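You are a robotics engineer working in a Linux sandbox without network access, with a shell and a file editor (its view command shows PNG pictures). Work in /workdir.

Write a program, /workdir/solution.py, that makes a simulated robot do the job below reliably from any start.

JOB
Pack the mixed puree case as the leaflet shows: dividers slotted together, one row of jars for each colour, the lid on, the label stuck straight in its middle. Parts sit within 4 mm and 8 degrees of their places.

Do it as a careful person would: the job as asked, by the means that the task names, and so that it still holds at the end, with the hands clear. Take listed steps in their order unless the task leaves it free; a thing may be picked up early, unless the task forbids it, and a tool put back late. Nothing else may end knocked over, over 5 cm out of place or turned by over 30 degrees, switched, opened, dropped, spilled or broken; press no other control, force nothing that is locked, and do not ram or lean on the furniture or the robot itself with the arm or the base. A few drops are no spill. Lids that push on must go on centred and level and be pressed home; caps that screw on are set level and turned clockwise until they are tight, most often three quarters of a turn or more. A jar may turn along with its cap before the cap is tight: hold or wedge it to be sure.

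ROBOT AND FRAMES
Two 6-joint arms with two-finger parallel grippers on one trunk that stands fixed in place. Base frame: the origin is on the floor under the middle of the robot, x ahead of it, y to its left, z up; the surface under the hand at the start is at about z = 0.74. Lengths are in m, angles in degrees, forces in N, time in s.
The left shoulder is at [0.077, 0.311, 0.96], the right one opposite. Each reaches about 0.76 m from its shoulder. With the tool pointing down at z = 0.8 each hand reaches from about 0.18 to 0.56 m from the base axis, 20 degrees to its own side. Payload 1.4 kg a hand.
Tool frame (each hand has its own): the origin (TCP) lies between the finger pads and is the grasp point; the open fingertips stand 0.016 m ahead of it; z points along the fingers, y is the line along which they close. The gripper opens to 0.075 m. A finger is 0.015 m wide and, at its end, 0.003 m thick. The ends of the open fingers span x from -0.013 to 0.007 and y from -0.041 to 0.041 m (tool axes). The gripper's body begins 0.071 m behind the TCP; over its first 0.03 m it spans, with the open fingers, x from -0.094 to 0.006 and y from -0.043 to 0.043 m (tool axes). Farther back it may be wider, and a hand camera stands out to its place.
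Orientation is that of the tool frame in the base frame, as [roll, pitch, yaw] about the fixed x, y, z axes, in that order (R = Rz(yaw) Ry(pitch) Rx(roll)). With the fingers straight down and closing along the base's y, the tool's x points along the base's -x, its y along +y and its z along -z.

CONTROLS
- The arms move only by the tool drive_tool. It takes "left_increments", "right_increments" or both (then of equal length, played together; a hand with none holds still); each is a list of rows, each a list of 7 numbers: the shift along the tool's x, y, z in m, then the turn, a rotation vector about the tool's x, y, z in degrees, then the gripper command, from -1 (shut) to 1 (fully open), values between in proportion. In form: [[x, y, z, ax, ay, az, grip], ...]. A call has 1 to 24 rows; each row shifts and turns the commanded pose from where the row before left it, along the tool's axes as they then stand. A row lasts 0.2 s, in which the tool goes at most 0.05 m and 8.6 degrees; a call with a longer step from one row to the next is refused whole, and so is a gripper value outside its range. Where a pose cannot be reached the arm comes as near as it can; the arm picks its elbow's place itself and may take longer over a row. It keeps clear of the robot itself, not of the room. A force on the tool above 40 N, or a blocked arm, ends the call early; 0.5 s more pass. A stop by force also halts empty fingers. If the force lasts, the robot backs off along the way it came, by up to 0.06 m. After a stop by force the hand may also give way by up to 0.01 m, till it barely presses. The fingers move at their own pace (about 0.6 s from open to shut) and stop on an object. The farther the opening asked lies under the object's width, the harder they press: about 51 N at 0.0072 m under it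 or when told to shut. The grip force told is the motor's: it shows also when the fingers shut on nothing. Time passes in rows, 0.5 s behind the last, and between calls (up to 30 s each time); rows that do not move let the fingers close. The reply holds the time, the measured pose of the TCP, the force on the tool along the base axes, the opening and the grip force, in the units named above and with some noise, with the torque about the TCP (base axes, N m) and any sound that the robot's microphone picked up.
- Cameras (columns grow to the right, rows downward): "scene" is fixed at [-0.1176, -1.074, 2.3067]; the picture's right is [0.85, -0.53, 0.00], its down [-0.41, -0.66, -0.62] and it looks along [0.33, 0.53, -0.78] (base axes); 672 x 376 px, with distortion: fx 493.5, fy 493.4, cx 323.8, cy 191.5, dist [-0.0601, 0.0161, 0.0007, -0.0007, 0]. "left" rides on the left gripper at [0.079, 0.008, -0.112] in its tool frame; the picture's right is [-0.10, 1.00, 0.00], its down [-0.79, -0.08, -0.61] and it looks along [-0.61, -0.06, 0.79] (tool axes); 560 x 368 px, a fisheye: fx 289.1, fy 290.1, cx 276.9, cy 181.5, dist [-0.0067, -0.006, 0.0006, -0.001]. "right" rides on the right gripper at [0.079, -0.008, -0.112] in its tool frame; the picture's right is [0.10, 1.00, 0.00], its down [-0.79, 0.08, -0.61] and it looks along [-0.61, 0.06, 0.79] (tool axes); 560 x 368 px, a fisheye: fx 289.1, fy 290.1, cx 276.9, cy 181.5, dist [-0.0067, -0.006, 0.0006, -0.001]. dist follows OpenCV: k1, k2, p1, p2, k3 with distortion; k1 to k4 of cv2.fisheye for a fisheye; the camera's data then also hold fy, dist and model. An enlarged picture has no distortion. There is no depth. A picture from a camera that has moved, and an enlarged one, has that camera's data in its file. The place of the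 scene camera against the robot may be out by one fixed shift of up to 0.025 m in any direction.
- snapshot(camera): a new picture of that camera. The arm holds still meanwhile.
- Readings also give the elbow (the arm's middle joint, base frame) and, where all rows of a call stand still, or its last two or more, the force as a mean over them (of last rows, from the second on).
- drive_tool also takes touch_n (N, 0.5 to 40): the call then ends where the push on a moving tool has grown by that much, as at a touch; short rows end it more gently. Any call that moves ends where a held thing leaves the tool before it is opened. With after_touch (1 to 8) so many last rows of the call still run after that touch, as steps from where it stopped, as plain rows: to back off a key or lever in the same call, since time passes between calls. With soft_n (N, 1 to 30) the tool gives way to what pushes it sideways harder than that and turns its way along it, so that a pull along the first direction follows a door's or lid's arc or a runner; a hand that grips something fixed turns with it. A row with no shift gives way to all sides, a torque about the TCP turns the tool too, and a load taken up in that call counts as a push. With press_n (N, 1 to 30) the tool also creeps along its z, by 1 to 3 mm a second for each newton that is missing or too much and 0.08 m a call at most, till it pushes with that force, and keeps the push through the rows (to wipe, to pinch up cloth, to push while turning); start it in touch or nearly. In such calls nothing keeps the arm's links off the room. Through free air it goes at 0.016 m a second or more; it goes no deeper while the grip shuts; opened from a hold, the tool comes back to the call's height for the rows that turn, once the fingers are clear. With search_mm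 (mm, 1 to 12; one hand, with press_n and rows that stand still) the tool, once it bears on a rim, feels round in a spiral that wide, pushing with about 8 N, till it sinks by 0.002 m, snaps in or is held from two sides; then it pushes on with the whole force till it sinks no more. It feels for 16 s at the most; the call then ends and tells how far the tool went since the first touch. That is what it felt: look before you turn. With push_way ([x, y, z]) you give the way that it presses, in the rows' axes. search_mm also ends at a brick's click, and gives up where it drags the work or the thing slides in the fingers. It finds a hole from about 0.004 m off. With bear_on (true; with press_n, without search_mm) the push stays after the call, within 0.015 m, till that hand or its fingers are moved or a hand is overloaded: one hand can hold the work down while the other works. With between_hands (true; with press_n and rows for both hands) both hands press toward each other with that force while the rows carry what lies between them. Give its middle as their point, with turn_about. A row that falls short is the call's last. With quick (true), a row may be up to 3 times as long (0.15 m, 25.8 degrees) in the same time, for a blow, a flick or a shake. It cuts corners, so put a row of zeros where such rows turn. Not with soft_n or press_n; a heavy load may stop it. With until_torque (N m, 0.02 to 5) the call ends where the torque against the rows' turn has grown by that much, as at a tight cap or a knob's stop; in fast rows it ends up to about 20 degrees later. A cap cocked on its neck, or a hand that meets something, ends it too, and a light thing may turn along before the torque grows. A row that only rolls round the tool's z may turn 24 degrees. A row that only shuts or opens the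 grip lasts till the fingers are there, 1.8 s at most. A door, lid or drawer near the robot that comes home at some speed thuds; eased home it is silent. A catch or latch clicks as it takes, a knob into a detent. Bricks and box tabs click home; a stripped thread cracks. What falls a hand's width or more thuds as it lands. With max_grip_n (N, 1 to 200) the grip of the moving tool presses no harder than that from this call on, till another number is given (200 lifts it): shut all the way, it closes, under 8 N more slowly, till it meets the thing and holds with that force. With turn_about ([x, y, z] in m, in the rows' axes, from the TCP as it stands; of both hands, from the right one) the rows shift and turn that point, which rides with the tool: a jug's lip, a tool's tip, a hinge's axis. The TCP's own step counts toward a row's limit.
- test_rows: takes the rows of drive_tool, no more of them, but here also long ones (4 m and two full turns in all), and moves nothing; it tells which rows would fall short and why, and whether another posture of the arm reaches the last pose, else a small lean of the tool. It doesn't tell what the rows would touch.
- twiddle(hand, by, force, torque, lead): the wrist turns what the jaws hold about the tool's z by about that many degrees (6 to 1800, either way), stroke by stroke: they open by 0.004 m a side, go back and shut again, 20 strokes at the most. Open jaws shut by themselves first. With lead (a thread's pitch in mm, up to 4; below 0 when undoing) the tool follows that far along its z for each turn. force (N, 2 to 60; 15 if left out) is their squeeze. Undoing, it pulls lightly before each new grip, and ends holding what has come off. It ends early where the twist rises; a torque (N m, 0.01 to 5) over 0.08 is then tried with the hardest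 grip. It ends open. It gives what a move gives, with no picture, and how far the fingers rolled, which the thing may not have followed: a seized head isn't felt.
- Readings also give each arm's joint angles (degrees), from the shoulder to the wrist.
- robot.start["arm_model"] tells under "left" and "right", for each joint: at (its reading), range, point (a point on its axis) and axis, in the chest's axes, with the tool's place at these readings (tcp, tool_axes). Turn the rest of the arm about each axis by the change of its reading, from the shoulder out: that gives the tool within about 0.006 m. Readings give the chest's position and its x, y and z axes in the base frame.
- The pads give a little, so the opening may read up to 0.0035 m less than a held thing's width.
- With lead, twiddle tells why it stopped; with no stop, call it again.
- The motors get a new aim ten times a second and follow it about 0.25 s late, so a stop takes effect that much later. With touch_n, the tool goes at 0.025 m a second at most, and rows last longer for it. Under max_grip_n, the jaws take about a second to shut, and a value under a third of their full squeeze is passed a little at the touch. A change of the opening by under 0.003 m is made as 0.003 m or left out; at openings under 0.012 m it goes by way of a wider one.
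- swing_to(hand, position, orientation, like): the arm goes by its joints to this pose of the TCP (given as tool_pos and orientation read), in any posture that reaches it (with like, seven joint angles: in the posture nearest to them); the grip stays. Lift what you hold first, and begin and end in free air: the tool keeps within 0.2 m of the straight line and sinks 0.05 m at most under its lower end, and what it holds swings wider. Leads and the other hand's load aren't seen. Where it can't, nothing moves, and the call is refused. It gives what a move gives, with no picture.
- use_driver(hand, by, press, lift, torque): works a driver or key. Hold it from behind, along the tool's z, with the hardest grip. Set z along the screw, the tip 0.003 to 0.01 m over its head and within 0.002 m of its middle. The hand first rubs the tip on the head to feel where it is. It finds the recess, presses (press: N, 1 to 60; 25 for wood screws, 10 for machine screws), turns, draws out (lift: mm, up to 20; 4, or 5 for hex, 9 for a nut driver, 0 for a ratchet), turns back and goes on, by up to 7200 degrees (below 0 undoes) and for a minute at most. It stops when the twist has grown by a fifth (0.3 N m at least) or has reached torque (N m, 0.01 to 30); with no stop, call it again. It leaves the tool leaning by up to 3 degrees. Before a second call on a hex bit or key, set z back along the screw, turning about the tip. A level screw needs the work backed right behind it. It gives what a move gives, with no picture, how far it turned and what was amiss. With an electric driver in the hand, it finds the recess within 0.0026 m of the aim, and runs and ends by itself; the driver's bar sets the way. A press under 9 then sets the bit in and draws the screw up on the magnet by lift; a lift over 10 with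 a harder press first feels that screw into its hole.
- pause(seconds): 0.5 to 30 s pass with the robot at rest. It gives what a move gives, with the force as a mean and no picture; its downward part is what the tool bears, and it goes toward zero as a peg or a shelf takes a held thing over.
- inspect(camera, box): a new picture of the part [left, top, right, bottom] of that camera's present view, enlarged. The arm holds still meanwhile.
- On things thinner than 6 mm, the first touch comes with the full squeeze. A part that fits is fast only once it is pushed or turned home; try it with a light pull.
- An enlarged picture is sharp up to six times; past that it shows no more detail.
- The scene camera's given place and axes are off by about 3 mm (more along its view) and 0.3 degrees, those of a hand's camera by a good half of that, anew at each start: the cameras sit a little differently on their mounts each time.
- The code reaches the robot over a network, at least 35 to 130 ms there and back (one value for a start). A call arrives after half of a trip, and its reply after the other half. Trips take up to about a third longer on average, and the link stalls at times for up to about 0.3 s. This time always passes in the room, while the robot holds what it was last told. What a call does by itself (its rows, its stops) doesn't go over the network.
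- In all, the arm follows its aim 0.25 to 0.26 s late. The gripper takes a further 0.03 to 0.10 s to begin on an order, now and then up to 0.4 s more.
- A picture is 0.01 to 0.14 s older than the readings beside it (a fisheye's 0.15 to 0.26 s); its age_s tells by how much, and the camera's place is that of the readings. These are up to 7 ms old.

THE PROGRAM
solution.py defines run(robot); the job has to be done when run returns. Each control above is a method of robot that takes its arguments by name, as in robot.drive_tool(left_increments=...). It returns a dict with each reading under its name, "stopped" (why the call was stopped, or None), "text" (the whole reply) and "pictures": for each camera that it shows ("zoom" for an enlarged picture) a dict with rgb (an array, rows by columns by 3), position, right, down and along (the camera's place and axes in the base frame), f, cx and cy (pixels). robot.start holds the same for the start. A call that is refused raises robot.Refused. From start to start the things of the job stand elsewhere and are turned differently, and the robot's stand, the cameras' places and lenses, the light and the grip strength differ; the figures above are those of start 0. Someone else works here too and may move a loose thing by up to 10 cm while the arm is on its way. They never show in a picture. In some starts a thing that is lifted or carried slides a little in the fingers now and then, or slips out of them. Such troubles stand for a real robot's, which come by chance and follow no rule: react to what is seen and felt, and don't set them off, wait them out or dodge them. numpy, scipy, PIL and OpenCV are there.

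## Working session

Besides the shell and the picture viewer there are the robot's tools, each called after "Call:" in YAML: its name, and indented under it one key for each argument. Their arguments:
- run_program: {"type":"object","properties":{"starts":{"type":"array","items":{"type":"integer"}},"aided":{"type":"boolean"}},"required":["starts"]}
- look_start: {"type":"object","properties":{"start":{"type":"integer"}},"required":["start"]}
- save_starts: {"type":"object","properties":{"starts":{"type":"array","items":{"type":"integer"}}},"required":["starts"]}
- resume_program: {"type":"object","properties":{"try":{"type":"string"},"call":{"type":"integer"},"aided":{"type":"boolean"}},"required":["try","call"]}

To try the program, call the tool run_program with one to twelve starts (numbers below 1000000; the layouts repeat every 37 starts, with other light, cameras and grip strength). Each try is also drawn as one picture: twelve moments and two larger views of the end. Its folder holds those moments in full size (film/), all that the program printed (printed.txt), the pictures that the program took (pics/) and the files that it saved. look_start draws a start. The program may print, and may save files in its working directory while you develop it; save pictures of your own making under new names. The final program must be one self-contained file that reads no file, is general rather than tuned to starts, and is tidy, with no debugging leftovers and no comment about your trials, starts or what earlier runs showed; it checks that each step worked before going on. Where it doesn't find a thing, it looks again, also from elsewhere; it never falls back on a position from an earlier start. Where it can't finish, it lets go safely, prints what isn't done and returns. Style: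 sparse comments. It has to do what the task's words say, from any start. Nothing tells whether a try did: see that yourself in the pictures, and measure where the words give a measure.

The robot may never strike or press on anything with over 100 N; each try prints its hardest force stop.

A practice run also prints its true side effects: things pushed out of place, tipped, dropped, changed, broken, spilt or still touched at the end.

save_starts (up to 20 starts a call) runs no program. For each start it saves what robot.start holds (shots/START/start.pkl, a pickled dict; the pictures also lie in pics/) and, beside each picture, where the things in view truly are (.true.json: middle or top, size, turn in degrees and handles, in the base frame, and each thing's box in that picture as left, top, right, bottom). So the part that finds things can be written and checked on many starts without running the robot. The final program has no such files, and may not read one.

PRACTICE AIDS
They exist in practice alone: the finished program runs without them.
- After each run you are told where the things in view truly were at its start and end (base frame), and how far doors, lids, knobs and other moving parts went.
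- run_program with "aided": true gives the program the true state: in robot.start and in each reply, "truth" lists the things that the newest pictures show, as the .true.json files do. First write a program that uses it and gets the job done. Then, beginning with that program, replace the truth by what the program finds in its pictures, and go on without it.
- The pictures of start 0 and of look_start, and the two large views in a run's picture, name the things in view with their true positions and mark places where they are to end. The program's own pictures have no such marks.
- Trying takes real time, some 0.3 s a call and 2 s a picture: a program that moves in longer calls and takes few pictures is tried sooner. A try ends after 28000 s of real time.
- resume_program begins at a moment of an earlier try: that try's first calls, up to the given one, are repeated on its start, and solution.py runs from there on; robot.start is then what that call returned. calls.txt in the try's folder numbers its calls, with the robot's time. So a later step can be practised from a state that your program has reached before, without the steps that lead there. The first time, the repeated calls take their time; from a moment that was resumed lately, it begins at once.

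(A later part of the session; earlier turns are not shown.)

```bash
cd /workdir; cat src/strips.py
```

```text
SIDEWAYS = (0, .0025, -.0025, .005, -.005)
IN_PINCH, TURNED = np.diag([.003, .001, .005, .005, .06, .005]) ** 2, np.linspace(-.4, .4, 9)


class Dividers(Bench):
    """Takes the strips from their rack and slots them into the case."""

    def seat(self, strip):
        c = self.case
        if strip.long:
            return pose([0, (strip.index - .5) * c.PITCH, c.FLOOR + strip.h])
        return pose([(strip.index - 3) * c.PITCH, 0, c.FLOOR + strip.h], rz(np.pi / 2))

    def strip_seats(self, strip, G):
        """The strip's poses in the case that a hand at G on it can reach, the best first."""
        arm, C = self.right, self.where(self.case)
        seats = [T for T in (self.seat(strip), self.seat(strip) @ HALF_TURN) if self.reaches(arm, C @ T @ G, .09)
                 and self.fits(arm, self.room(arm, [strip], True), C @ T @ G, .012, .003)]
        return sorted(seats, key=lambda T: -arm.solve(raised(C @ T @ G, .05))[1])

    def plan_strip(self, strip):
        """The hand's poses on a strip that also reach its place, the best first."""
        arm, start = self.right, self.where(strip)
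        room = self.room(arm, [strip], alone=True)
        options = [(abs(tilt - 13) / 15 + back / .04, tilt, back) for tilt in range(0, 51, 5)
                   for back in ((.016, .0285, .04, .075) if strip.long else (.005, .057))]
        for (rise, margin), (_, tilt, back) in product(((.085, .06), (.045, .01)), sorted(options)):
            G = pose([-back, 0, -.017], aim(0, D(tilt))) @ inv(TIP)
            if not self.strip_seats(strip, G):
                continue
            grips = [F @ G for F in (pose(), HALF_TURN)
                     if self.reaches(arm, start @ F @ G, rise, margin) and self.fits(arm, room, start @ F @ G, .02, .003)]
            if grips:
                return sorted(grips, key=lambda G: -arm.solve(start @ G)[1])
        return []

    def fetch_strip(self, strip):
        arm = self.right
        arm.fingers(.075)
        self.confirm(arm, self.rack, self.look(arm, self.where(strip)[:3, 3], .2, 0, 28))
        grips = self.plan_strip(strip)
        if not grips:
            raise Trouble(f'the place of the {strip.name} is out of reach')
        G = grips[0]
        arm.fingers(.02)
        self.travel(arm, raised(self.where(strip) @ G, .04))
        T = self.last_look(arm, self.rack, .35) @ strip.in_rack @ G
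        arm.line(T, .008)
        arm.settle(T, .0012)
        if not .001 < arm.fingers(0, 50, 4) < .005:
            arm.fingers(.02)
            raise Trouble(f'the fingers missed the {strip.name}')
        self.take(arm, strip)
        self.strip_grip = arm.in_hand
        self.rack.strips.remove(strip)
        rise = .075 if self.reaches(arm, T, .08, .01) else .04
        arm.came = [raised(T, .04), T, raised(T, rise)]
        arm.line(raised(arm.tool(), rise), .012)

    def watch_strip(self, strip):
        """The other hand measures from the side how the held strip has turned in the fingers."""
        arm, eye = self.right, self.left
        middle = apply(inv(self.where(self.case)) @ arm.tool(), arm.in_hand[:3, 3])
        if self.stand_by(eye, self.case, middle, (.27, 0, 40), lambda: [arm.tool()]):
            if self.watch(arm, self.picture(eye), Face(strip, arm.tool(), arm.in_hand), IN_PINCH, TURNED):
                arm.first = self.picture(arm), arm.in_hand
            elif self.troubles < 2:
                raise Trouble(f'the {strip.name} is not seen in the hand')
        self.park(eye)

    def straighten(self, strip, seat):
        """Press the low end of a badly turned strip on the case's rim, to turn it back; whether that was done."""
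        arm = self.right
        turn = difference(self.strip_grip, arm.in_hand)[4]
        level = pivoted(arm.in_hand, -turn)
        T = self.where(self.case) @ pose(R=seat[:3, :3]) @ pose([np.sign(turn) * .015, 0, Case.H + strip.h]) @ inv(level)
        above = raised(T, .015 + .17 * abs(turn))
        if abs(turn) < D(7) or not all(self.reaches(arm, P, margin=.005) for P in (above, T)):
            return False
        LOG('note', 'straighten', np.degrees(turn))
        self.travel(arm, above)
        arm.line(T, .003, 3)
        arm.in_hand = level
        arm.line(above, .008)
        return True

    def slot_strip(self, strip):
        """Dip the near end in, move it to its wall, then level the strip and lower it."""
        arm, rim = self.right, self.case.H - self.case.FLOOR
        seat = max((self.seat(strip) @ F for F in (pose(), HALF_TURN)),
                   key=lambda T: arm.solve(raised(self.where(self.case) @ T @ inv(self.strip_grip), .05))[1])
        near = np.sign(self.strip_grip[0, 0])
        corner = pose([near * strip.a, 0, -strip.h])

        def goal(height, side=0., out=.0005, lean=0.):
            T = self.where(self.case) @ seat @ corner @ pose([near * out, side, height], ry(near * lean))
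            return T @ inv(corner) @ inv(arm.in_hand)

        def dipped(height, side=0., out=-.002):
            return goal(height, side, out, .021 / (2 * strip.a))
        doubt = self.troubles
        for _ in range(4):
            self.travel(arm, dipped(rim + .016 + .03 * self.reaches(arm, dipped(rim + .016), .03, .01)))
            self.measure_held(self.picture(arm))
            if doubt or strip.slid:
                self.watch_strip(strip)
                if doubt := self.straighten(strip, seat):
                    continue
            arm.line(dipped(rim + .016), .008)
            self.line_up(arm)
            if not strip.slid:
                break
        point = apply(arm.in_hand, corner[:3, 3])
        side = self.feel_down(arm, dipped, (rim + .008, rim - .006, rim - .01), point, SIDEWAYS, .003)
        arm.through([dipped(rim - .011, side, .002), goal(rim - .014, side, .002)], .003)
        self.feel_down(arm, goal, (rim - .015, .01, 0), arm.in_hand[:3, 3], SIDEWAYS)
        self.let_go(arm, .014)
        self.packed[strip] = seat
        self.cal.loosen('case')
        arm.line(raised(arm.tool(), .07), .012)

    def seated(self, strip):
        """Whether the strip is seen standing in its grooves; it is pressed down if not."""
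        arm = self.right
        arm.fingers(.075)
        for turn in (0, 40, -40):
            shot = self.look(arm, self.where(self.case)[:3, 3] + [0, 0, .06], .22, turn, 25)
            self.confirm(arm, self.case, shot)
            T = self.where(self.case) @ self.seat(strip)
            if strip.shows_top(shot, T, .0015):
                return True
            if strip.shows_top(shot, raised(T, .008), .006):
                self.press(apply(T, [[x * strip.a, 0, 0] for x in (-.4, .4)]), .003)
        return False

    def find_strip(self, strip):
        """A strip that has left the fingers stands in its rack again, or in its grooves."""
        shot = self.look(self.right, self.where(self.rack)[:3, 3] + [0, 0, .05], .2, 0, 28)
        if strip.shows_top(shot, self.where(self.rack) @ strip.in_rack, .002):
            self.rack.strips.insert(0, strip)
        elif self.seated(strip):
            self.packed[strip] = self.seat(strip)
        else:
            raise Trouble(f'the {strip.name} is neither in its rack nor in its place')

    def pack_strip(self):
        strip = next(s for s in self.strips if s not in self.packed)
        if strip in self.rack.strips:
            self.fetch_strip(strip)
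        if not self.right.held:
            return self.find_strip(strip)
        self.slot_strip(strip)
        if not self.seated(strip):
            del self.packed[strip]
            raise Trouble(f'the {strip.name} is not seen in its place')
```

```bash
cd /workdir; cat src/bench.py
```

```text
D = np.radians
HALF_TURN = pose(R=rz(np.pi))
ROUGH = np.diag([.007, .007, .01, .04, .04, .05]) ** 2
TRUNK = block(-.3, .05, -.1, .1, 0, 1.6), block(-.3, .164, -.46, .46, 0, .86)
VIEWS = sorted((abs(dl) / 20 + abs(dt) / 40 + abs(dd) / .06 + (22 - off) / 12, dl, dt, dd, off) for dl in range(-25, 50, 5)
               for dt in range(-120, 121, 15) for dd in (0, -.04, .04, .08, .14, .2) for off in (22, 12))
WIDE = [(.28, .45, 1., 8, 8), (.44, .32, .99, 5, 10), (.28, .14, 1., -12, 8)]
MORE = [(.42, .46, .98, -45, 15), (.42, .12, .98, 35, 15), (.54, .3, .98, -15, 22),
        (.36, .3, 1., 50, 12), (.36, .3, 1., -50, 12)]


def yaw_of(T):
    return np.arctan2(T[1, 0], T[0, 0])


def radial(hand, P):
    return np.arctan2(P[1] - .3 * SIDE[hand], P[0] - .06)


def reach(P, hands=SIDE):
    """How far a point is from the nearest of some shoulders."""
    return min(np.hypot(P[0] - .06, P[1] - .3 * SIDE[hand]) for hand in hands)


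def raised(T, by):
    return shifted(T, [0, 0, by])


def pivoted(in_hand, turn):
    """A held thing's pose after a turn between the pads."""
    return PAD @ pose(R=ry(turn * np.sign(in_hand[1, 1]))) @ inv(PAD) @ in_hand


def joint_path(hand, stops):
    path = []
    for p, q in zip(stops, stops[1:]):
        far = np.linalg.norm(fk(hand, q)[:3, 3] - fk(hand, p)[:3, 3])
        n = int(max(abs(q - p).max() / .09, far / .03)) + 2
        s = np.arange(1, n + 1) / n
        path += [p + (q - p) * k for k in .5 * s + .5 * s * s * (3 - 2 * s)]


class Bench:
    """Knows where things are, and moves the arms among them."""

    def __init__(self, robot):
        self.robot = robot
        self.arms = {hand: Arm(robot, hand) for hand in SIDE}
        self.left, self.right = self.arms['left'], self.arms['right']
        self.left.partner, self.right.partner = self.right, self.left
        self.cal = Calibration(self.arms)
        self.strips = [Strip(i) for i in range(5)]
        self.case, self.rack, self.lid, self.label = Case(), Rack(self.strips), Lid(), Label()
        self.jars, self.standing, self.packed, self.strays, self.margin = [], [], {}, {}, .06
        self.surveyed = self.arranged = self.lid_on = self.closed = self.stuck = False
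        self.troubles, self.tried = 0, []

    def where(self, thing):
        if thing in self.packed:
            return self.where(self.case) @ self.packed[thing]
        if thing in self.strays:
            return self.strays[thing]
        if thing is self.case and self.closed:
            return raised(self.where(self.lid), TABLE - self.lid.z)
        if thing in self.rack.strips:
            return self.where(self.rack) @ thing.in_rack
        return self.cal.place(thing.name)

    def stand(self, thing, T, spread=.008):
        self.cal.put(thing.name, pose([*T[:2, 3], thing.z], T[:3, :3]), spread, height=thing.lift)
        if thing not in self.standing:
            self.standing.append(thing)

    def room(self, arm, skip=(), alone=False, coming=()):
        """What is in a hand's way; with the other arm, also at its coming poses, unless alone."""
        things = self.standing + list(self.packed) + (self.rack.strips if self.rack in self.standing else [])
        things = [(t, self.where(t)) for t in things if t not in skip]
        blocks = [(T, s) for t, T in things if not isinstance(t, Jar) for s in t.solids]
        if 'label' in self.cal.slots:
            blocks.append((self.cal.place('label'), DISPENSER))
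        blocks += [(pose(), solid) for solid in TRUNK] + [(T, t.hull) for t, T in self.strays.items() if t not in skip]
        other = arm.partner
        postures = [] if alone else [other.link()] + [other.solve(T)[0] for T in coming]
        balls = [ball for q in postures for ball in (*thinned(self.balls(other, q)), *arm_balls(other.hand, q))]
        return Room(blocks, [T[:3, 3] for t, T in things if isinstance(t, Jar)], balls)

    def balls(self, arm, q):
        own = hand_balls(arm.hand, round(arm.opening * 1000))
        if arm.held:
            own = np.r_[own, carry(arm.in_hand, outline_balls(arm.held.solids))]
        return carry(true_tool(arm.hand, q, arm.err), own)

    def gap(self, arm, room, q):
        balls = self.balls(arm, q)
        return min(room.gap(np.r_[balls, arm_balls(arm.hand, q)]), shoulder_gap(arm.hand, balls))

    def leeway(self, arm, room, T, opening):
        balls = carry(T, hand_balls(arm.hand, round(opening * 1000)))
        return min(room.gap(balls), shoulder_gap(arm.hand, balls))

    def fits(self, arm, room, T, opening, margin):
        return self.leeway(arm, room, T, opening) > margin

    def allows(self, arm, room, T, opening, margin):
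        if not (self.reaches(arm, T) and self.fits(arm, room, T, opening, margin)):
            return False
        return room.gap(arm_balls(arm.hand, arm.solve(T)[0])) > margin

    def reaches(self, arm, T, rise=0., margin=None):
        margin = margin or self.margin
        return arm.solve(T)[1] > margin and (not rise or arm.solve(raised(T, rise))[1] > margin)

    def tight(self):
        """A copy that plans up to the joints' limits."""
        trial = copy(self)
        trial.margin = .005
        return trial

    def choose(self, plans):
        """The cheapest plan without its cost; after repeated trouble, one of the next."""
        return sorted(plans, key=lambda plan: plan[0])[min(self.troubles // 2 * 2, len(plans) - 1)][1:]

    def take(self, arm, thing):
        T = inv(arm.tool()) @ self.where(thing)
        if isinstance(thing, Jar):
            T[1, 3] -= apply(T, [0, 0, .062])[1]
        arm.held, arm.in_hand, arm.first = thing, T, (self.picture(arm), T)

    def measure_held(self, shot):
        arm = shot.arm
        T = arm.held.held(arm.first[0], shot, arm.first[1])
        if T is not None:
            arm.in_hand = T
        return T is not None

    def line_up(self, arm):
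        """Measure the held thing and the case in one picture; else the other hand looks for the case."""
        shot, other = self.picture(arm), arm.partner
        self.measure_held(shot)
        spread = self.cal.P.copy()
        self.cal.loosen('case')
        if not self.check(shot, self.case, .6):
            self.cal.P = spread
            seen = self.check(self.look(other, self.where(self.case)[:3, 3] + [0, 0, .06], .3, 0, 40), self.case, .45)
            self.park(other)
            if not seen:
                raise Trouble('the case is not where it was')

    def feel_down(self, arm, goal, heights, point, offsets, step=.004):
        """Lower goal(height, offset) from the first height past the second to the third; gives the offset that went in."""
        start, past, end = heights
        for k, offset in enumerate(offsets):
            arm.line(goal(start, offset), .004)
            arm.settle(goal(start, offset), .001, point, 3 * (k > 0))
            now = arm.sink(lambda height: goal(height, offset), start, end, point, step)
            if now < past:
                return offset
            LOG('note', 'caught', arm.held.name, now, np.multiply(offset, 1e3))
            start = now + .007
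            arm.line(goal(start, offset), .003)
        raise Caught(f'the {arm.held.name} is caught on its way')

    def let_go(self, arm, opening):
        arm.held = None
        arm.fingers(opening, rows=3)

    def put_back(self, arm):
        """Set the held thing down by the way it came."""
        free, *way = arm.came
        self.travel(arm, way[-1])
        arm.through(way[::-1], .005)
        self.let_go(arm, arm.opening + .016)
        arm.line(free, .006)

    def touches(self, arms, points, depth):
        """The ways in which a hand reaches some points with its fingertips, the steepest first."""
        for turn, tilt, arm in product((0, 30, -30, 60, -60, 90, -90), (16, 24, 32, 40, 48, 56), arms):
            R = aim(radial(arm.hand, np.mean(points, 0)) + D(turn), D(tilt))
            poses = [pose(P, R) @ inv(TOE) for P in points]
            if all(self.reaches(arm, raised(T, -depth), depth + .04) for T in poses):
                yield arm, poses

    def press(self, points, depth, drag=(0, 0, 0)):
        """Press on some points with shut fingers."""
        arm, poses = next(self.touches((self.right, self.left), points, depth), (None, None))
        if arm is None:
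            raise Trouble('no hand reaches the place to press on')
        self.park(arm.partner)
        arm.fingers(0, 20)
        self.travel(arm, raised(poses[0], .03))
        for T in poses:
            arm.line(raised(T, .008), .008)
            arm.through([raised(T, -depth), shifted(raised(T, -depth), drag)], .003, 3)
            LOG('press', arm.miss(T, TOE[:3, 3])[0] * 1e3)
            arm.line(raised(arm.tool(), .01), .004)
        arm.line(raised(arm.tool(), .03), .008)
        arm.fingers(.075)

    def travel(self, arm, T):
        """Go to a pose by the joints, round whatever is in the way."""
        if not arm.synced:
            arm.sync()
        (b, space), a, A = arm.solve(T), arm.link(), arm.tool()
        if space < -.05:
            raise Trouble('a pose is out of reach')
        room = self.room(arm)
        need = min(.02, self.gap(arm, room, a) - .002, self.gap(arm, room, b) - .002)
        yaw = (a[0] + b[0]) / 2
        hub = pose([.06 + .34 * np.cos(yaw), .3 * SIDE[arm.hand] + .34 * np.sin(yaw), .98], aim(yaw, .4))
        straight = [pose(A[:3, 3] + s * (T - A)[:3, 3], between(A, T, s)[:3, :3]) for s in np.arange(1, 7) / 7]

        def routes():
            for rise, middle in product((0, .04, .08, .12), ([], [hub], straight)):
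                vias = [raised(P, rise) for P in [A][:rise > 0] + middle + [T][:rise > 0]]
                yield joint_path(arm.hand, [a] + [q for q, space in map(arm.solve, vias) if space > 0] + [b])
            rng = np.random.default_rng(0)
            for _ in range(150):
                bow = np.sin(np.linspace(0, np.pi, len(best) + 1))[1:, None] ** rng.uniform(.6, 1.5) * rng.normal(0, .12, 6)
                yield np.clip(best + bow, np.minimum(LO + .05, best), np.maximum(np.minimum(HI - .05, FOLDED), best))
        best, widest = None, -1
        for path in routes():
            gap = min(self.gap(arm, room, q) for q in path)
            if gap > widest:
                best, widest = path, gap
            if widest >= need:
                break
        if widest < min(need, .004) - .002:
            raise Trouble('there is no free way for the arm')
        arm.follow(best, still=2)

    def post(self, arm, x, y, z, heading, tilt):
        side = SIDE[arm.hand]
        return pose([x, y * side, z], aim(D(heading) * side, D(tilt)))

    def park(self, arm):
        T = arm.came[-1] if arm.held in (self.lid, self.label) else self.post(arm, *WIDE[0])
        if np.linalg.norm(arm.tool()[:3, 3] - T[:3, 3]) > .03:
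            self.travel(arm, T)

    def withdraw(self, arm):
        """Lift a hand straight up until it is clear of everything."""
        for _ in range(6):
            T = raised(arm.tool(), .025)
            if self.gap(arm, self.room(arm, alone=True), arm.link()) > .02 or not self.reaches(arm, T):
                return
            room = self.room(arm)
            if ball_gap(thinned(self.balls(arm, arm.solve(T)[0])), room.balls) < .02:
                return
            arm.line(T, .008)

    def picture(self, arm):
        return Shot(self.robot.snapshot(camera=arm.hand)['pictures'][arm.hand], arm)

    def viewpoints(self, arm, P, dist, turn, lean, coming=()):
        """Free poses that show a point from about that distance, side and slant, the best first, with their costs."""
        room = self.room(arm, coming=coming)
        for cost, dl, dt, dd, off in VIEWS:
            heading, slant = radial(arm.hand, P) + D(turn + dt), D(lean + dl)
            R = aim(heading, slant - D(off))
            eye = P - (dist + dd) * aim(heading, slant)[:, 2]
            T = pose(eye - R @ arm.mount[:3, 3], R)
            high = slant < D(63) and min(T[2, 3], eye[2] - .01) > .855
            if high and self.allows(arm, room, T, .075, .022) and room.shows(eye, P):
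                yield cost, T

    def viewpoint(self, *view):
        for _, T in self.viewpoints(*view):
            return T
        raise Trouble('there is nowhere to look from')

    def look(self, arm, P, dist=.24, turn=0, lean=30):
        self.travel(arm, self.viewpoint(arm, np.asarray(P), dist, turn, lean))
        return self.picture(arm)

    def check(self, shot, thing, share=None, cover=None):
        """Whether the picture shows a standing thing where it should be; refines all that is known."""
        T, cov = self.cal.expect(shot, thing.name)
        fit = fit_thing(shot, thing, T, 2 * cov, self.room(shot.arm, [thing], True) if isinstance(thing, Jar) else cover)
        ok = bool(fit) and fit['share'] > (share or thing.least) and fit['odd'] < thing.odd
        LOG('check', shot.hand, thing.name, fit)
        if ok:
            self.cal.learn(shot, thing.name, fit)
        return ok

    def spot(self, thing, shots):
        """Find a thing anew in some pictures; at first only round where it has stood."""
        known = thing.name in self.cal.slots
        near = self.where(thing)[:2, 3] if known and self.troubles < 2 else None
        found = [(v, T, shot) for shot in shots for v, T in search(shot, thing.level, thing.pattern, D(thing.yaws), near)]
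        fits = []
        for value, T, shot in sorted(found, key=lambda f: -f[0])[:7]:
            T = pose([*T[:2, 3], thing.z], T[:3, :3])
            if known and T[:3, 0] @ self.where(thing)[:3, 0] < 0:
                T = T @ HALF_TURN
            fit = fit_thing(shot, thing, inv(shot.camera()) @ T, ROUGH) if value > thing.likely else None
            LOG('spot', shot.hand, thing.name, fit, value, T)
            if fit and fit['share'] > thing.share:
                fits.append((fit['share'] + value / 2, T, shot, fit))
        if fits:
            _, T, shot, fit = max(fits, key=lambda f: f[0])
            self.stand(thing, T, .03)
            if np.linalg.norm(fit['T'][:3, 3]) < thing.near:
                self.cal.learn(shot, thing.name, fit)
        return bool(fits)

    def seek(self, arm, thing, shots):
        """Find a thing in the given pictures, else from other places."""
        if self.spot(thing, shots):
            return
        for view in WIDE + MORE:
            self.travel(arm, self.post(arm, *view))
            if self.spot(thing, [self.picture(arm)]):
                return
        raise Trouble(f'the {thing.name} is not to be seen')

    def confirm(self, arm, thing, shot, cover=None):
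        if not self.check(shot, thing, None, cover):
            self.cal.loosen(thing.name, .007, .05, 2 * thing.lift)
            if not self.check(shot, thing, thing.share, cover):
                self.seek(arm, thing, [shot])

    def last_look(self, arm, thing, share):
        """The pose of a thing, as seen by the hand that is about to grasp it."""
        shot = self.picture(arm)
        if not self.check(shot, thing, share):
            self.cal.loosen(thing.name, .004, .02, 2 * thing.lift)
            if not self.check(shot, thing, max(share, .55)):
                raise Trouble(f'the {thing.name} is not where it was')
        return self.where(thing)

    def tour(self, arm, views):
        shots = []
        for view in views:
            self.travel(arm, self.post(arm, *view))
            shots.append(self.picture(arm))
        return shots

    def circle(self, arm, thing, views):
        shots = []
        for turn, lean, dist in views:
            shots.append(self.look(arm, [*self.where(thing)[:2, 3], thing.level], dist, turn, lean))
            self.confirm(arm, thing, shots[-1])
        return shots

    def cover(self, arm):
        """The held thing, as something that may hide others."""
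        return Room([(arm.tool() @ arm.in_hand, solid) for solid in arm.held.solids], [], [])

    def outlook(self, eye, T, thing, coming):
        """How well a hand at T would see a thing, and what the other hand holds in its coming poses; 0 to 1."""
        arm, camera, own = eye.partner, T @ eye.mount, carry(T, hand_balls(eye.hand, 75))

        def share(thing, W, balls):
            seat = apply(inv(W), camera[:3, 3])
            return in_view(camera, apply(W, thing.edges(seat)[::2, :3]), balls).mean() * min(1, thing.facing(seat) / .45)
        other = hand_balls(arm.hand, round(arm.opening * 1000))
        held = min(share(arm.held, P @ arm.in_hand, np.r_[own, carry(P, other), arm_balls(arm.hand, arm.solve(P)[0])])
                   for P in coming)
        return held * min(1, share(thing, self.where(thing), own) / .6)

    def stand_by(self, eye, thing, point, view, coming):
        """Confirm a thing's place from where the other hand's coming work at a point of it can be watched, if it can."""
        eye.fingers(.075)
        self.cal.loosen(thing.name)
        dist, turn, lean = view
        for _ in range(3):
            W, poses, best = self.where(thing), coming(), (-9, None)
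            for cost, T in self.viewpoints(eye, apply(W, point), dist, turn + (0, 45, -45)[self.troubles % 3], lean, poses):
                if 1 - cost / 15 < best[0]:
                    break
                best = max(best, (self.outlook(eye, T, thing, poses) - cost / 15, T), key=lambda way: way[0])
            if best[1] is None:
                return False
            LOG('outlook', self.outlook(eye, best[1], thing, poses), best[0])
            self.travel(eye, best[1])
            self.confirm(eye, thing, self.picture(eye), self.cover(eye.partner))
            if max(np.linalg.norm(difference(A, B)[:3]) for A, B in ((W, self.where(thing)), (best[1], eye.tool()))) < .012:
                break
        return True

    def watch(self, arm, shot, model, spread, turns=(0,)):
        """Measure how a hand holds its thing, in a picture from the other hand; whether that worked."""
        guesses = [pivoted(arm.in_hand, turn) for turn in turns]
        fits = [fit_thing(shot, model, inv(shot.camera()) @ arm.tool() @ T, seen_from(T, spread)) for T in guesses]
        fit = max(filter(None, fits), key=lambda fit: fit['count'] - fit['odd'] / 2, default=None)
        LOG('watch', arm.held.name, fit)
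        if fit and fit['share'] > .5:
            arm.in_hand = inv(arm.tool()) @ shot.camera() @ fit['T']
            return True
        return False

    def count_jars(self, shots):
        """List the jars that stand on the table."""
        self.standing = [t for t in self.standing if not isinstance(t, Jar)]
        for colour in Jar.HUES:
            free = [jar for jar in self.jars if jar.colour == colour and jar not in self.packed]
            for value, p in find_jars(shots, colour):
                covered = any((abs(apply(inv(self.where(t)), [*p, 0])[:2]) < [.125, .095]).all()
                              for t in (self.lid, self.case) if t in self.standing)
                if free and value > .55 and not covered:
                    self.stand(free[0], pose([*p, TABLE]))
                    near = sorted(shots, key=lambda s: np.linalg.norm(s.camera()[:2, 3] - p))
                    if sum(self.check(shot, free[0], .62) for shot in near) > (value < .75):
                        free.pop(0)
                    else:
                        self.standing.remove(free[0])
        return all(jar in self.standing or jar in self.packed for jar in self.jars)

    def survey(self):
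        left, right = self.left, self.right
        self.jars = [Jar(colour, i) for colour in Jar.HUES for i in range(4)]
        seen_left = self.tour(left, WIDE[::-1])
        wide = self.tour(right, WIDE)
        left.mount, right.mount = true_mount(seen_left), true_mount(wide)
        self.seek(right, self.case, wide)
        close = self.circle(right, self.case, [(0, 28, .26), (55, 28, .24), (-50, 28, .24), (0, 48, .22), (15, 20, .19)])
        for shot in wide:
            self.check(shot, self.case)
        self.seek(right, self.rack, wide)
        close += self.circle(right, self.rack, [(0, 30, .22)])
        self.seek(right, self.lid, wide + close[-1:])
        self.park(right)
        seen_left += self.circle(left, self.case, [(0, 45, .28), (-40, 45, .28), (35, 35, .26)])
        for shot in seen_left[:3]:
            self.check(shot, self.case)
        seen_left += self.tour(left, MORE[:2])
        self.seek(left, self.label, seen_left)
        seen_left += self.circle(left, self.label, [(0, 35, .18)])
        shots = wide + close + seen_left
        if not self.count_jars(shots):
            shots += self.tour(left, MORE[2:])
            self.count_jars(shots)
        self.park(left)
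        C = self.where(self.case)
        self.far_side = np.sign(C[0, 1] + .3 * C[1, 1])
        self.ground = np.array([self.where(t)[:2, 3] for t in self.standing])
        self.surveyed = True
```

```bash
cd /workdir; cat src/models.py src/track.py
```

```text
def block(x0, x1, y0, y1, z0, z1):
    return np.array([[x0 + x1, y0 + y1, z0 + z1], [x1 - x0, y1 - y0, z1 - z0]]) / 2


def mix(shot, weights):
    return shot.rgb @ np.float32(weights)


class Thing:
    """A thing's edges for the cameras and its solids for the hands, in its own frame."""
    z, strong, noise, enough, weight = TABLE, .25, 1., 30, 0.
    lift, likely, near, share, least, odd, slack = 0., .3, 1., .7, .6, 5., 1.

    def maps(self, shot):
        return [shot.blue]

    def facing(self, eye):
        """The sine of the angle under which an eye sees what there is to measure."""
        return eye[2] / np.linalg.norm(eye)


class Case(Thing):
    name, pattern, level, yaws = 'case', CASE_PATTERN, .815, range(0, 180, 5)
    A, B, H, FLOOR, PITCH = .1125, .084, .075, .004, .057
    OUTER, likely, least, odd = (.1205, .088), .22, .68, 3.3
    solids = [block(-.1205, .1205, -.088, .088, 0, FLOOR), block(-.1205, .1205, B, .088, 0, H),
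              block(-.1205, .1205, -.088, -B, 0, H), block(A, .1205, -.088, .088, 0, H), block(-.1205, -A, -.088, .088, 0, H)]

    def edges(self, eye):
        a, b, h = self.A, self.B, self.H
        E = [edge([-a + .004, s * b, h], [a - .004, s * b, h], [0, s, 0]) for s in (1, -1)]
        E += [edge([s * a, y0, h], [s * a, y1, h], [s, 0, 0]) for s in (1, -1)
              for y0, y1 in ((-b + .003, -.035), (-.021, .021), (.035, b - .003))]
        return np.concatenate(E)


class Strip(Thing):
    """The origin is the middle of the top edge."""
    enough, weight, width, slid = 12, .01, .0023, False

    def __init__(self, index):
        self.index, self.long = index, index < 2
        self.name = f'{"long" if self.long else "short"} strip {index + 1 - 2 * (not self.long)}'
        self.a, self.h = (.115, .048) if self.long else (.0825, .05)
        self.in_rack = pose([0, RACK[index][0], .008 + self.h])
        self.solids = [block(-self.a, self.a, -.0015, .0015, -self.h, 0)]

    def top(self):
        cuts = [-.111, -.064, -.05, -.007, .007, .05, .064, .111] if self.long else [-.079, .079]
        return np.concatenate([edge([x0, 0, 0], [x1, 0, 0], [0, 1, 0], 0, .003) for x0, x1 in zip(cuts[::2], cuts[1::2])])

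    def held(self, first, shot, T):
        """The strip's pose in the hand: flat between the pads, its side measured on its top edge. Notes a slide."""
        line = [(x, 0) for x in np.arange(-self.a - .002, self.a + .003, .001)]
        line += product((-self.a, self.a), np.arange(-.02, 0, .001))
        points = np.array([[x, y, z] for x, z in line for y in np.linspace(-.0022, .0022, 5)])
        self.slid = slide(first, shot, T, points, self.maps) is not T
        across = np.array([0, np.sign(T[1, 1]), 0])
        along = T[:3, 0] * [1, 0, 1] / np.hypot(T[0, 0], T[2, 0])
        T = inv(shot.mount) @ pose(T[:3, 3] * [1, 0, 1], np.c_[along, across, np.cross(along, across)])
        fit = track(shot, T, self.top(), [shot.blue], shot.free, np.diag([.3, 1, .3, 1, 1, 5]) ** 2 * 1e-6)
        LOG('held', self.name, fit)
        return shot.mount @ (fit['T'] if fit and fit['share'] > .6 else T)

    def facing(self, eye):
        return min(abs(eye[1]), eye[2]) / np.linalg.norm(eye)

    def shows_top(self, shot, T, spread):
        """Whether the picture has the top edge where pose T has it, within about a spread of heights."""
        cov = np.diag([.001, .0007, spread, .002, spread / self.a, .005]) ** 2
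        fit = track(shot, inv(shot.camera()) @ T, self.top(), [shot.blue], shot.free, cov)
        LOG('top', self.name, fit)
        return bool(fit) and fit['share'] > .5 and fit['count'] >= 10 and fit['odd'] < 3.2

    def ends(self, eye, depth):
        E = []
        for s in (1, -1):
            y = np.sign(eye[1]) * (.0015 if s * eye[0] < self.a else -.0015)
            E.append(edge([s * self.a, y, -.004], [s * self.a, y, -depth], [-s, 0, 0], 1, step=.003))
        return np.concatenate(E)

    def edges(self, eye):
        return np.r_[self.top(), self.ends(eye, .03)]

    def maps(self, shot):
        return [shot.blue, 1.5 * mix(shot, [1, 0, -1])]


class Face(Thing):
    """The side of a held strip, told from what lies behind it by its colour below the fingertips."""
    name, strong = 'face', .2

    def __init__(self, strip, T, in_hand):
        self.a, self.h = strip.a, strip.h
        xs = np.clip(inv(in_hand)[0, 3] + np.linspace(-.035, .035, 29), .008 - self.a, self.a - .008)
        self.patch = apply(T @ in_hand, [[x, 0, z] for x in xs for z in (-.024, -.03, -.036)])

    def edges(self, eye):
        a, h, y = self.a, self.h, np.sign(eye[1]) * .0015
        E = [edge([.003 - a, y, z], [a - .003, y, z], [0, 0, side]) for z, side in ((0, -1), (-h, 1))]
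        return np.concatenate(E + [edge([s * a, y, -.003], [s * a, y, .003 - h], [-s, 0, 0], step=.002) for s in (1, -1)])

    def maps(self, shot):
        log = np.log(shot.rgb + .08)
        d = log - np.median(sample(log, shot.project(apply(inv(shot.camera()), self.patch))), 0)
        return [-.5 * np.log(.1 + np.sqrt(d.mean(2) ** 2 + 18 * d.var(2)))]


def moved(E, T):
    return np.c_[apply(T, E[:, :3]), E[:, 3:6] @ T[:3, :3].T, E[:, 6:9] @ T[:3, :3].T, E[:, 9:]]


class Rack(Thing):
    name, level, yaws = 'rack', .797, range(-140, -40, 3)
    solids = [block(-.078, .078, -.078, .078, 0, .008), block(-.058, .058, -.073, .073, 0, .026)]
    GROUND, enough, share, maps = (.125, .09), 15, .86, Strip.maps

    def __init__(self, strips):
        self.strips = list(strips)

    @property
    def pattern(self):
        lines = [RACK[strip.index] for strip in self.strips]
        return [('line', 2, [(-a, a, y - .002, y + .002) for y, a in lines]),
                ('line', -1, [(-.08, .08, y + .008, y + .022) for y, _ in RACK[:4]]),
                ('brown', .5, [(-.075, .075, lines[0][0] - .01, lines[-1][0] + .01)]),
                ('line', -.7, [(x, x + .024, y - .003, y + .003) for y, a in lines for x in (a + .006, -a - .03)])]

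    def edges(self, eye):
        return np.concatenate([moved(s.edges(apply(inv(s.in_rack), eye)), s.in_rack) for s in self.strips])


class Jar(Thing):
    PROFILE = [(.068, 0), (.068, .021), (.0665, .022), (.055, .022), (.046, .0255), (.004, .0255), (0, .022), (0, 0)]
    ROUND = np.array([rz(t)[:, 0] for t in np.linspace(0, 2 * np.pi, 48, endpoint=False)])
    HUES = {'purple': (.6, -1), 'green': (-1, .4), 'orange': (1, .1)}
    strong, noise, slack, enough, weight, width = .15, 1.5, 1.5, 16, .17, .044
    solids, hull = [block(-.02, .02, -.02, .02, 0, .068)], block(-.0255, .0255, -.0255, .0255, 0, .068)

    def __init__(self, colour, index):
        self.colour, self.name = colour, f'{colour} jar {index + 1}'

    def edges(self, eye):
        out, round_ = self.ROUND, self.ROUND @ rz(np.pi / 2).T
        E = [np.c_[r * out + [0, 0, z], round_, -out, np.zeros((48, 2))] for z, r in self.PROFILE[1:-1]]
        for z0, z1, r in ((.056, .066, .022), (.006, .036, .0255)):
            for s in (1, -1):
                a = np.arctan2(eye[1], eye[0]) + s * np.arccos(min(1, r / np.hypot(*eye[:2])))
                n = np.array([np.cos(a), np.sin(a), 0])
                E.append(edge(r * n + [0, 0, z0], r * n + [0, 0, z1], -n, step=.003))
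        E = np.concatenate(E)
        ray = [0, 0, .04] - eye
        across = np.linalg.svd(ray[None])[2][1:]
        flat = (E[:, :3] - eye) @ across.T / ((E[:, :3] - eye) @ ray)[:, None] * (ray @ ray)
        hull = ConvexHull(flat).equations
        gap = flat @ hull[:, :2].T + hull[:, 2]
        normal = hull[np.argmax(gap, 1), :2] @ across
        tangent = E[:, 3:6] @ across.T @ across
        along = abs((normal * tangent).sum(1)) < .25 * np.linalg.norm(tangent, axis=1)
        E[:, 6:9] = -normal
        cap = np.c_[.0213 * out + [0, 0, .0677], round_, -out, np.ones(48), np.zeros(48)]
        opaque = abs(E[:, 2] - .046) > .008
        return np.r_[E[(gap.max(1) > -.00008) & along & opaque], cap[out @ -ray > .4 * np.hypot(*ray[:2])]]

    def maps(self, shot):
        a, b = self.HUES[self.colour]
        return [np.clip(a * shot.rg + b * shot.gb, 0, 1.1), np.log(shot.rgb.mean(2) + .08)]

    def held(self, first, shot, T):
        """The jar's pose in the hand, from how its print and cap have moved since the first picture."""
        eye = apply(inv(T), shot.mount[:3, 3])
        z = np.arange(.005, .068, .0013)
        line = list(zip(np.interp(z, *np.transpose(self.PROFILE[-2:0:-1])), z))
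        line += [(r, .068) for r in np.arange(-.024, -.017, .0013)]
        turns = np.arctan2(eye[1], eye[0]) + np.linspace(-.8, .8, 18)
        return slide(first, shot, T, np.array([rz(t) @ [r, 0, z] for t in turns for r, z in line]), self.maps)

    def shows_cap(self, shot, T):
        """Whether the picture has the cap of this colour where pose T has it; None if that's hidden."""
        out = self.ROUND
        hue, seen = shot.at(shot.colour(self.colour), apply(T, .012 * out + [0, 0, .068]))
        if seen.mean() < .6:
            return None
        E = np.c_[.0213 * out + [0, 0, .0677], out @ rz(np.pi / 2).T, -out, np.ones(48), np.zeros(48)]
        spread = np.diag([2, 2, 1.5, 1, 1, 1]) ** 2 * 1e-6
        fit = track(shot, inv(shot.camera()) @ T, E, self.maps(shot), shot.free, spread, .12, 1.5, 1.2)
        LOG('cap', self.name, fit, hue.mean(), seen.mean())
        return bool(fit) and fit['count'] >= 13 and fit['odd'] < 4 and hue[seen].mean() > .7


class Lid(Thing):
    """The origin is the middle of the top face."""
    name, pattern, level, yaws = 'lid', LID_PATTERN, .7965, range(0, 180, 5)
    A, B, BAND, H, WALL = .125, .0927, .0705, .028, .003
    GROUND, z, lift, strong, weight, width = (.135, .103), .7965, .001, .1, .05, .028
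    solids = [block(-A, A, -B, B, -H, 0)]

    def edges(self, eye):
        a, b, c, h = self.A, self.B, self.BAND, self.H
        E = []
        for s in (1, -1):
            E += [edge([-a + .004, s * y, 0], [a - .004, s * y, 0], [0, side, 0], step=.007) for y, side in ((c, -s), (b, s))]
            E += [edge([s * a, t * (c + .003), 0], [s * a, t * (b - .003), 0], [s, 0, 0]) for t in (1, -1)]
            if s * eye[1] > b + .04:
                E.append(edge([-a + .004, s * b, -h], [a - .004, s * b, -h], [0, 0, 1], step=.01))
            if s * eye[0] > a + .04:
                E.append(edge([s * a, -b + .004, -h], [s * a, b - .004, -h], [0, 0, 1], step=.01))
            elif s * eye[0] < a - .01:
                E.append(edge([s * a, -c + .004, 0], [s * a, c - .004, 0], [-s, 0, 0]))
        return np.concatenate(E)

    def maps(self, shot):
        return [mix(shot, [1, -1, 0])]


class Label(Thing):
    """The origin is the label's middle; y points to the top of its text."""
    name, pattern, level, yaws = 'label', LABEL_PATTERN, .815, range(-138, -40, 6)
    A, B, GROUND = .038, .038, (.065, .1)
    z, lift, strong, noise, near, share = .815, .002, .4, 2., .28, .8
    solids, width = [block(-A, A, -B, B, -.001, 0)], 0

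    def __init__(self, part=-B):
        self.part = part
        self.enough = .45 * len(self.edges(None))

    def edges(self, eye):
        """The outline of the part beyond y = self.part."""
        a, b = self.A, self.B
        E = [edge([-a + .002, s * b, 0], [a - .002, s * b, 0], [0, -s, 0], step=.003) for s in (1, -1) if s * b >= self.part]
        E += [edge([s * a, self.part + .002, 0], [s * a, b - .002, 0], [-s, 0, 0], step=.003) for s in (1, -1)]
        return np.concatenate(E)


DISPENSER = block(-.052, .052, -.012, .085, -.075, -.001)


def fit_thing(shot, thing, T, cov, room=None):
    """Track a thing from its likely pose in the camera; None where the picture doesn't bear it out."""
    E = thing.edges(inv(T)[:3, 3])
    if room:
        E = E[~room.hides(shot.camera()[:3, 3], apply(shot.camera() @ T, E[:, :3]))]
    if len(E) < thing.enough:
        return None
    fit = track(shot, T, E, thing.maps(shot), shot.free, cov, thing.strong, thing.noise, thing.slack)
    return fit if fit and fit['count'] >= thing.enough else None


def find_jars(shots, colour):
    """Places where the pictures agree on a cap of that colour, with the share of agreement."""
    top = floor_grid(TABLE + .068, (.1, .85, -.62, .6))
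    r = np.hypot(*np.mgrid[-11:12, -11:12]) * CELL
    disc, ring = [(m / m.sum()).astype(np.float32) for m in (r < .0185, (r > .026) & (r < .032))]
    total, weight = 0, 1e-6
    for shot in shots:
        cap, seen = shot.at(shot.colour(colour), top)
        eye = shot.camera()[:3, 3]
        slant = (eye[2] - top[..., 2]) / np.linalg.norm(top - eye, axis=-1)
        w = (cv2.filter2D(seen.astype(np.float32), -1, disc) > .97) * (slant > .42) * slant ** 2
        body, below = shot.at(shot.colour('tinted'), top - [0, 0, .045])
        score = cv2.filter2D(cap, -1, disc) - .3 * cv2.filter2D(cap * seen, -1, ring) - .5 * (1 - body) * below
        total, weight = total + w * score, weight + w
    score = (total / (weight + .05)).astype(np.float32)
    return [(v, top[i, j, :2]) for i, j, v in peaks(score, 10, .045)]


def sample(img, uv):
    uv = np.asarray(uv, np.float32)
    flat = uv.reshape(-1, 2)
    pad = -len(flat) % 512
    flat = np.concatenate([flat, np.zeros((pad, 2), np.float32)]).reshape(-1, 512, 2)
    out = cv2.remap(img, flat, None, cv2.INTER_LINEAR, borderMode=cv2.BORDER_REPLICATE)
    out = out.reshape(-1, *img.shape[2:])
    return out[:len(out) - pad].reshape(*uv.shape[:-1], *img.shape[2:])


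def edge(a, b, side, channel=0, width=0., step=.005):
    """Samples on a line: point, tangent, the way to the brighter side, channel, ridge width."""
    a, b = np.asarray(a, float), np.asarray(b, float)
    n = max(2, int(np.linalg.norm(b - a) / step))
    P = a + (b - a) * ((np.arange(n) + .5) / n)[:, None]
    rest = np.r_[(b - a) / np.linalg.norm(b - a), side, channel, width]
    return np.c_[P, np.tile(rest, (n, 1))]


def nudge(T, d):
    """Shift and turn a pose in its own frame."""
    return T @ pose(d[:3], rotmat(d[3:]))


def profiles(view, T, E, maps, free, reach):
    """Edge strength across each visible sample, and how a change of pose moves the sample."""
    P = E[:, :3]
    uv = view.project(apply(T, P))
    along = view.project(apply(T, P + 1e-4 * E[:, 3:6])) - uv
    across = view.project(apply(T, P + 1e-4 * E[:, 6:9])) - uv
    along /= np.linalg.norm(along, axis=1, keepdims=True) + 1e-12
    normal = np.c_[-along[:, 1], along[:, 0]]
    scale = (normal * across).sum(1)
    normal *= np.where(scale < 0, -1, 1)[:, None]
    seen = (uv > 2).all(1) & (uv < [view.w - 3, view.h - 3]).all(1) & (sample(free, uv) > .99)
    seen &= apply(T, P)[:, 2] > .01
    E, P, uv, along, normal, scale = E[seen], P[seen], uv[seen], along[seen], normal[seen], abs(scale[seen])
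    if len(E) < 4:
        return None
    offs = np.arange(-reach, reach + .1, .5)
    grid = uv[:, None] + offs[None, :, None] * normal[:, None]
    half = np.maximum(E[:, 10] * scale * 5e3, np.where(E[:, 10] > 0, .9, 0))[:, None, None] * normal[:, None]
    score = np.zeros(grid.shape[:2])
    for c, img in enumerate(maps):
        m = E[:, 9] == c
        if not m.any():
            continue
        n, t = normal[m, None], 1.5 * along[m, None]

        def rise(g):
            return sum(sample(img, g + n + k * t) - sample(img, g - n + k * t) for k in (-1, 0, 1)) / 3
        up, down = rise(grid[m] - half[m]), -rise(grid[m] + half[m])
        ridge = np.sqrt(np.maximum(up, 0) * np.maximum(down, 0))
        score[m] = np.where(E[m, 10:] > 0, ridge, up)
    score *= sample(free, grid) > .99
    J = np.stack([((view.project(apply(nudge(T, d), P)) - uv) * normal).sum(1) for d in np.eye(6) * 1e-5], 1) / 1e-5
    return np.maximum(score, 0), J


def track(view, T, E, maps, free, cov, strong=.25, noise=1., slack=1.):
    """Fit a model's pose in the camera to the picture's edges, given its likely pose and spread."""
    rng = np.random.default_rng(0)
    L = np.linalg.cholesky(cov + 1e-12 * np.eye(6))
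    got = profiles(view, T, E, maps, free, 1)
    if got is None:
        return None
    spread = np.percentile(np.linalg.norm(got[1] @ L, axis=1), 80)
    reach = int(np.clip(3 * spread, 4, 40))
    z = np.zeros(6)
    if reach > 4:
        score, J = profiles(view, T, E, maps, free, reach)
        score = np.minimum(score / strong, 1.5).astype(np.float32)
        pick = slice(None, None, max(1, len(J) // 120))
        score, A = score[pick], 2 * (J @ L)[pick]
        Z = rng.normal(size=(2500, 6)) * 1.3
        for blur in (reach / 8, reach / 12, reach / 18, 1., .7, .5):
            blur = max(blur, .5)
            soft = cv2.dilate(score, np.ones((1, 2 * int(blur * 1.5) + 1), np.uint8))
            soft = np.pad(cv2.GaussianBlur(soft, (0, 1), 2 * blur), ((0, 0), (1, 1)))
            at = np.clip(np.rint(Z @ A.T).astype(int) + 2 * reach + 1, 0, 4 * reach + 2)
            value = soft[np.arange(len(A)), at].mean(1) - .004 * (Z ** 2).sum(1)
            best = Z[np.argsort(-value)[:50]]
            z = best[0]
            stir = np.linalg.cholesky(np.linalg.inv(A.T @ A / len(A) / (2 * blur) ** 2 * 6 + 4 * np.eye(6)))
            Z = np.r_[best, best[rng.integers(50, size=1500)] + rng.normal(size=(1500, 6)) @ stir.T]
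    d = L @ z
    for reach, tol in ((4, 1.5), (3, 1.), (2, .7), (2, .7)):
        got = profiles(view, nudge(T, d), E, maps, free, reach + 1)
        if got is None:
            return None
        score, J = got
        offs = np.arange(-reach - 1, reach + 1.1, .5)
        k = np.argmax((score * np.exp(-.5 * (offs / (1.5 * reach)) ** 2))[:, 1:-1], 1) + 1
        i = np.arange(len(k))
        for _ in range(2):
            k = np.clip(k + (score[i, k + 1] > score[i, k]) - 1 * (score[i, k - 1] > score[i, k]), 1, len(offs) - 2)
        a, b, c = score[i, k - 1], score[i, k], score[i, k + 1]
        miss = offs[k] + np.clip(.25 * (a - c) / np.minimum(a - 2 * b + c, -1e-9), -.5, .5)
        clear = np.clip(b / strong * 2 - .6, 0, 1) * (b >= np.maximum(a, c))
        A, z0 = J @ L, np.linalg.solve(L, d)
        dz = np.zeros(6)
        for _ in range(5):
            w = clear / (1 + ((miss - A @ dz) / tol / slack) ** 2) ** 2 / noise ** 2
            H = A.T @ (w[:, None] * A) + np.eye(6)
            dz = np.linalg.solve(H, A.T @ (w * miss) - z0)
        d = L @ (z0 + dz)
    miss = miss - A @ dz
    good = (clear > .5) & (abs(miss) < slack)
    info = J.T @ (w[:, None] * J)
    return {'T': nudge(T, d), 'info': info, 'pull': np.linalg.solve(info + 1e-3 * np.eye(6), J.T @ (w * miss)),
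            'share': good.mean(), 'count': int(good.sum()), 'odd': np.linalg.norm(z0 + dz)}
```

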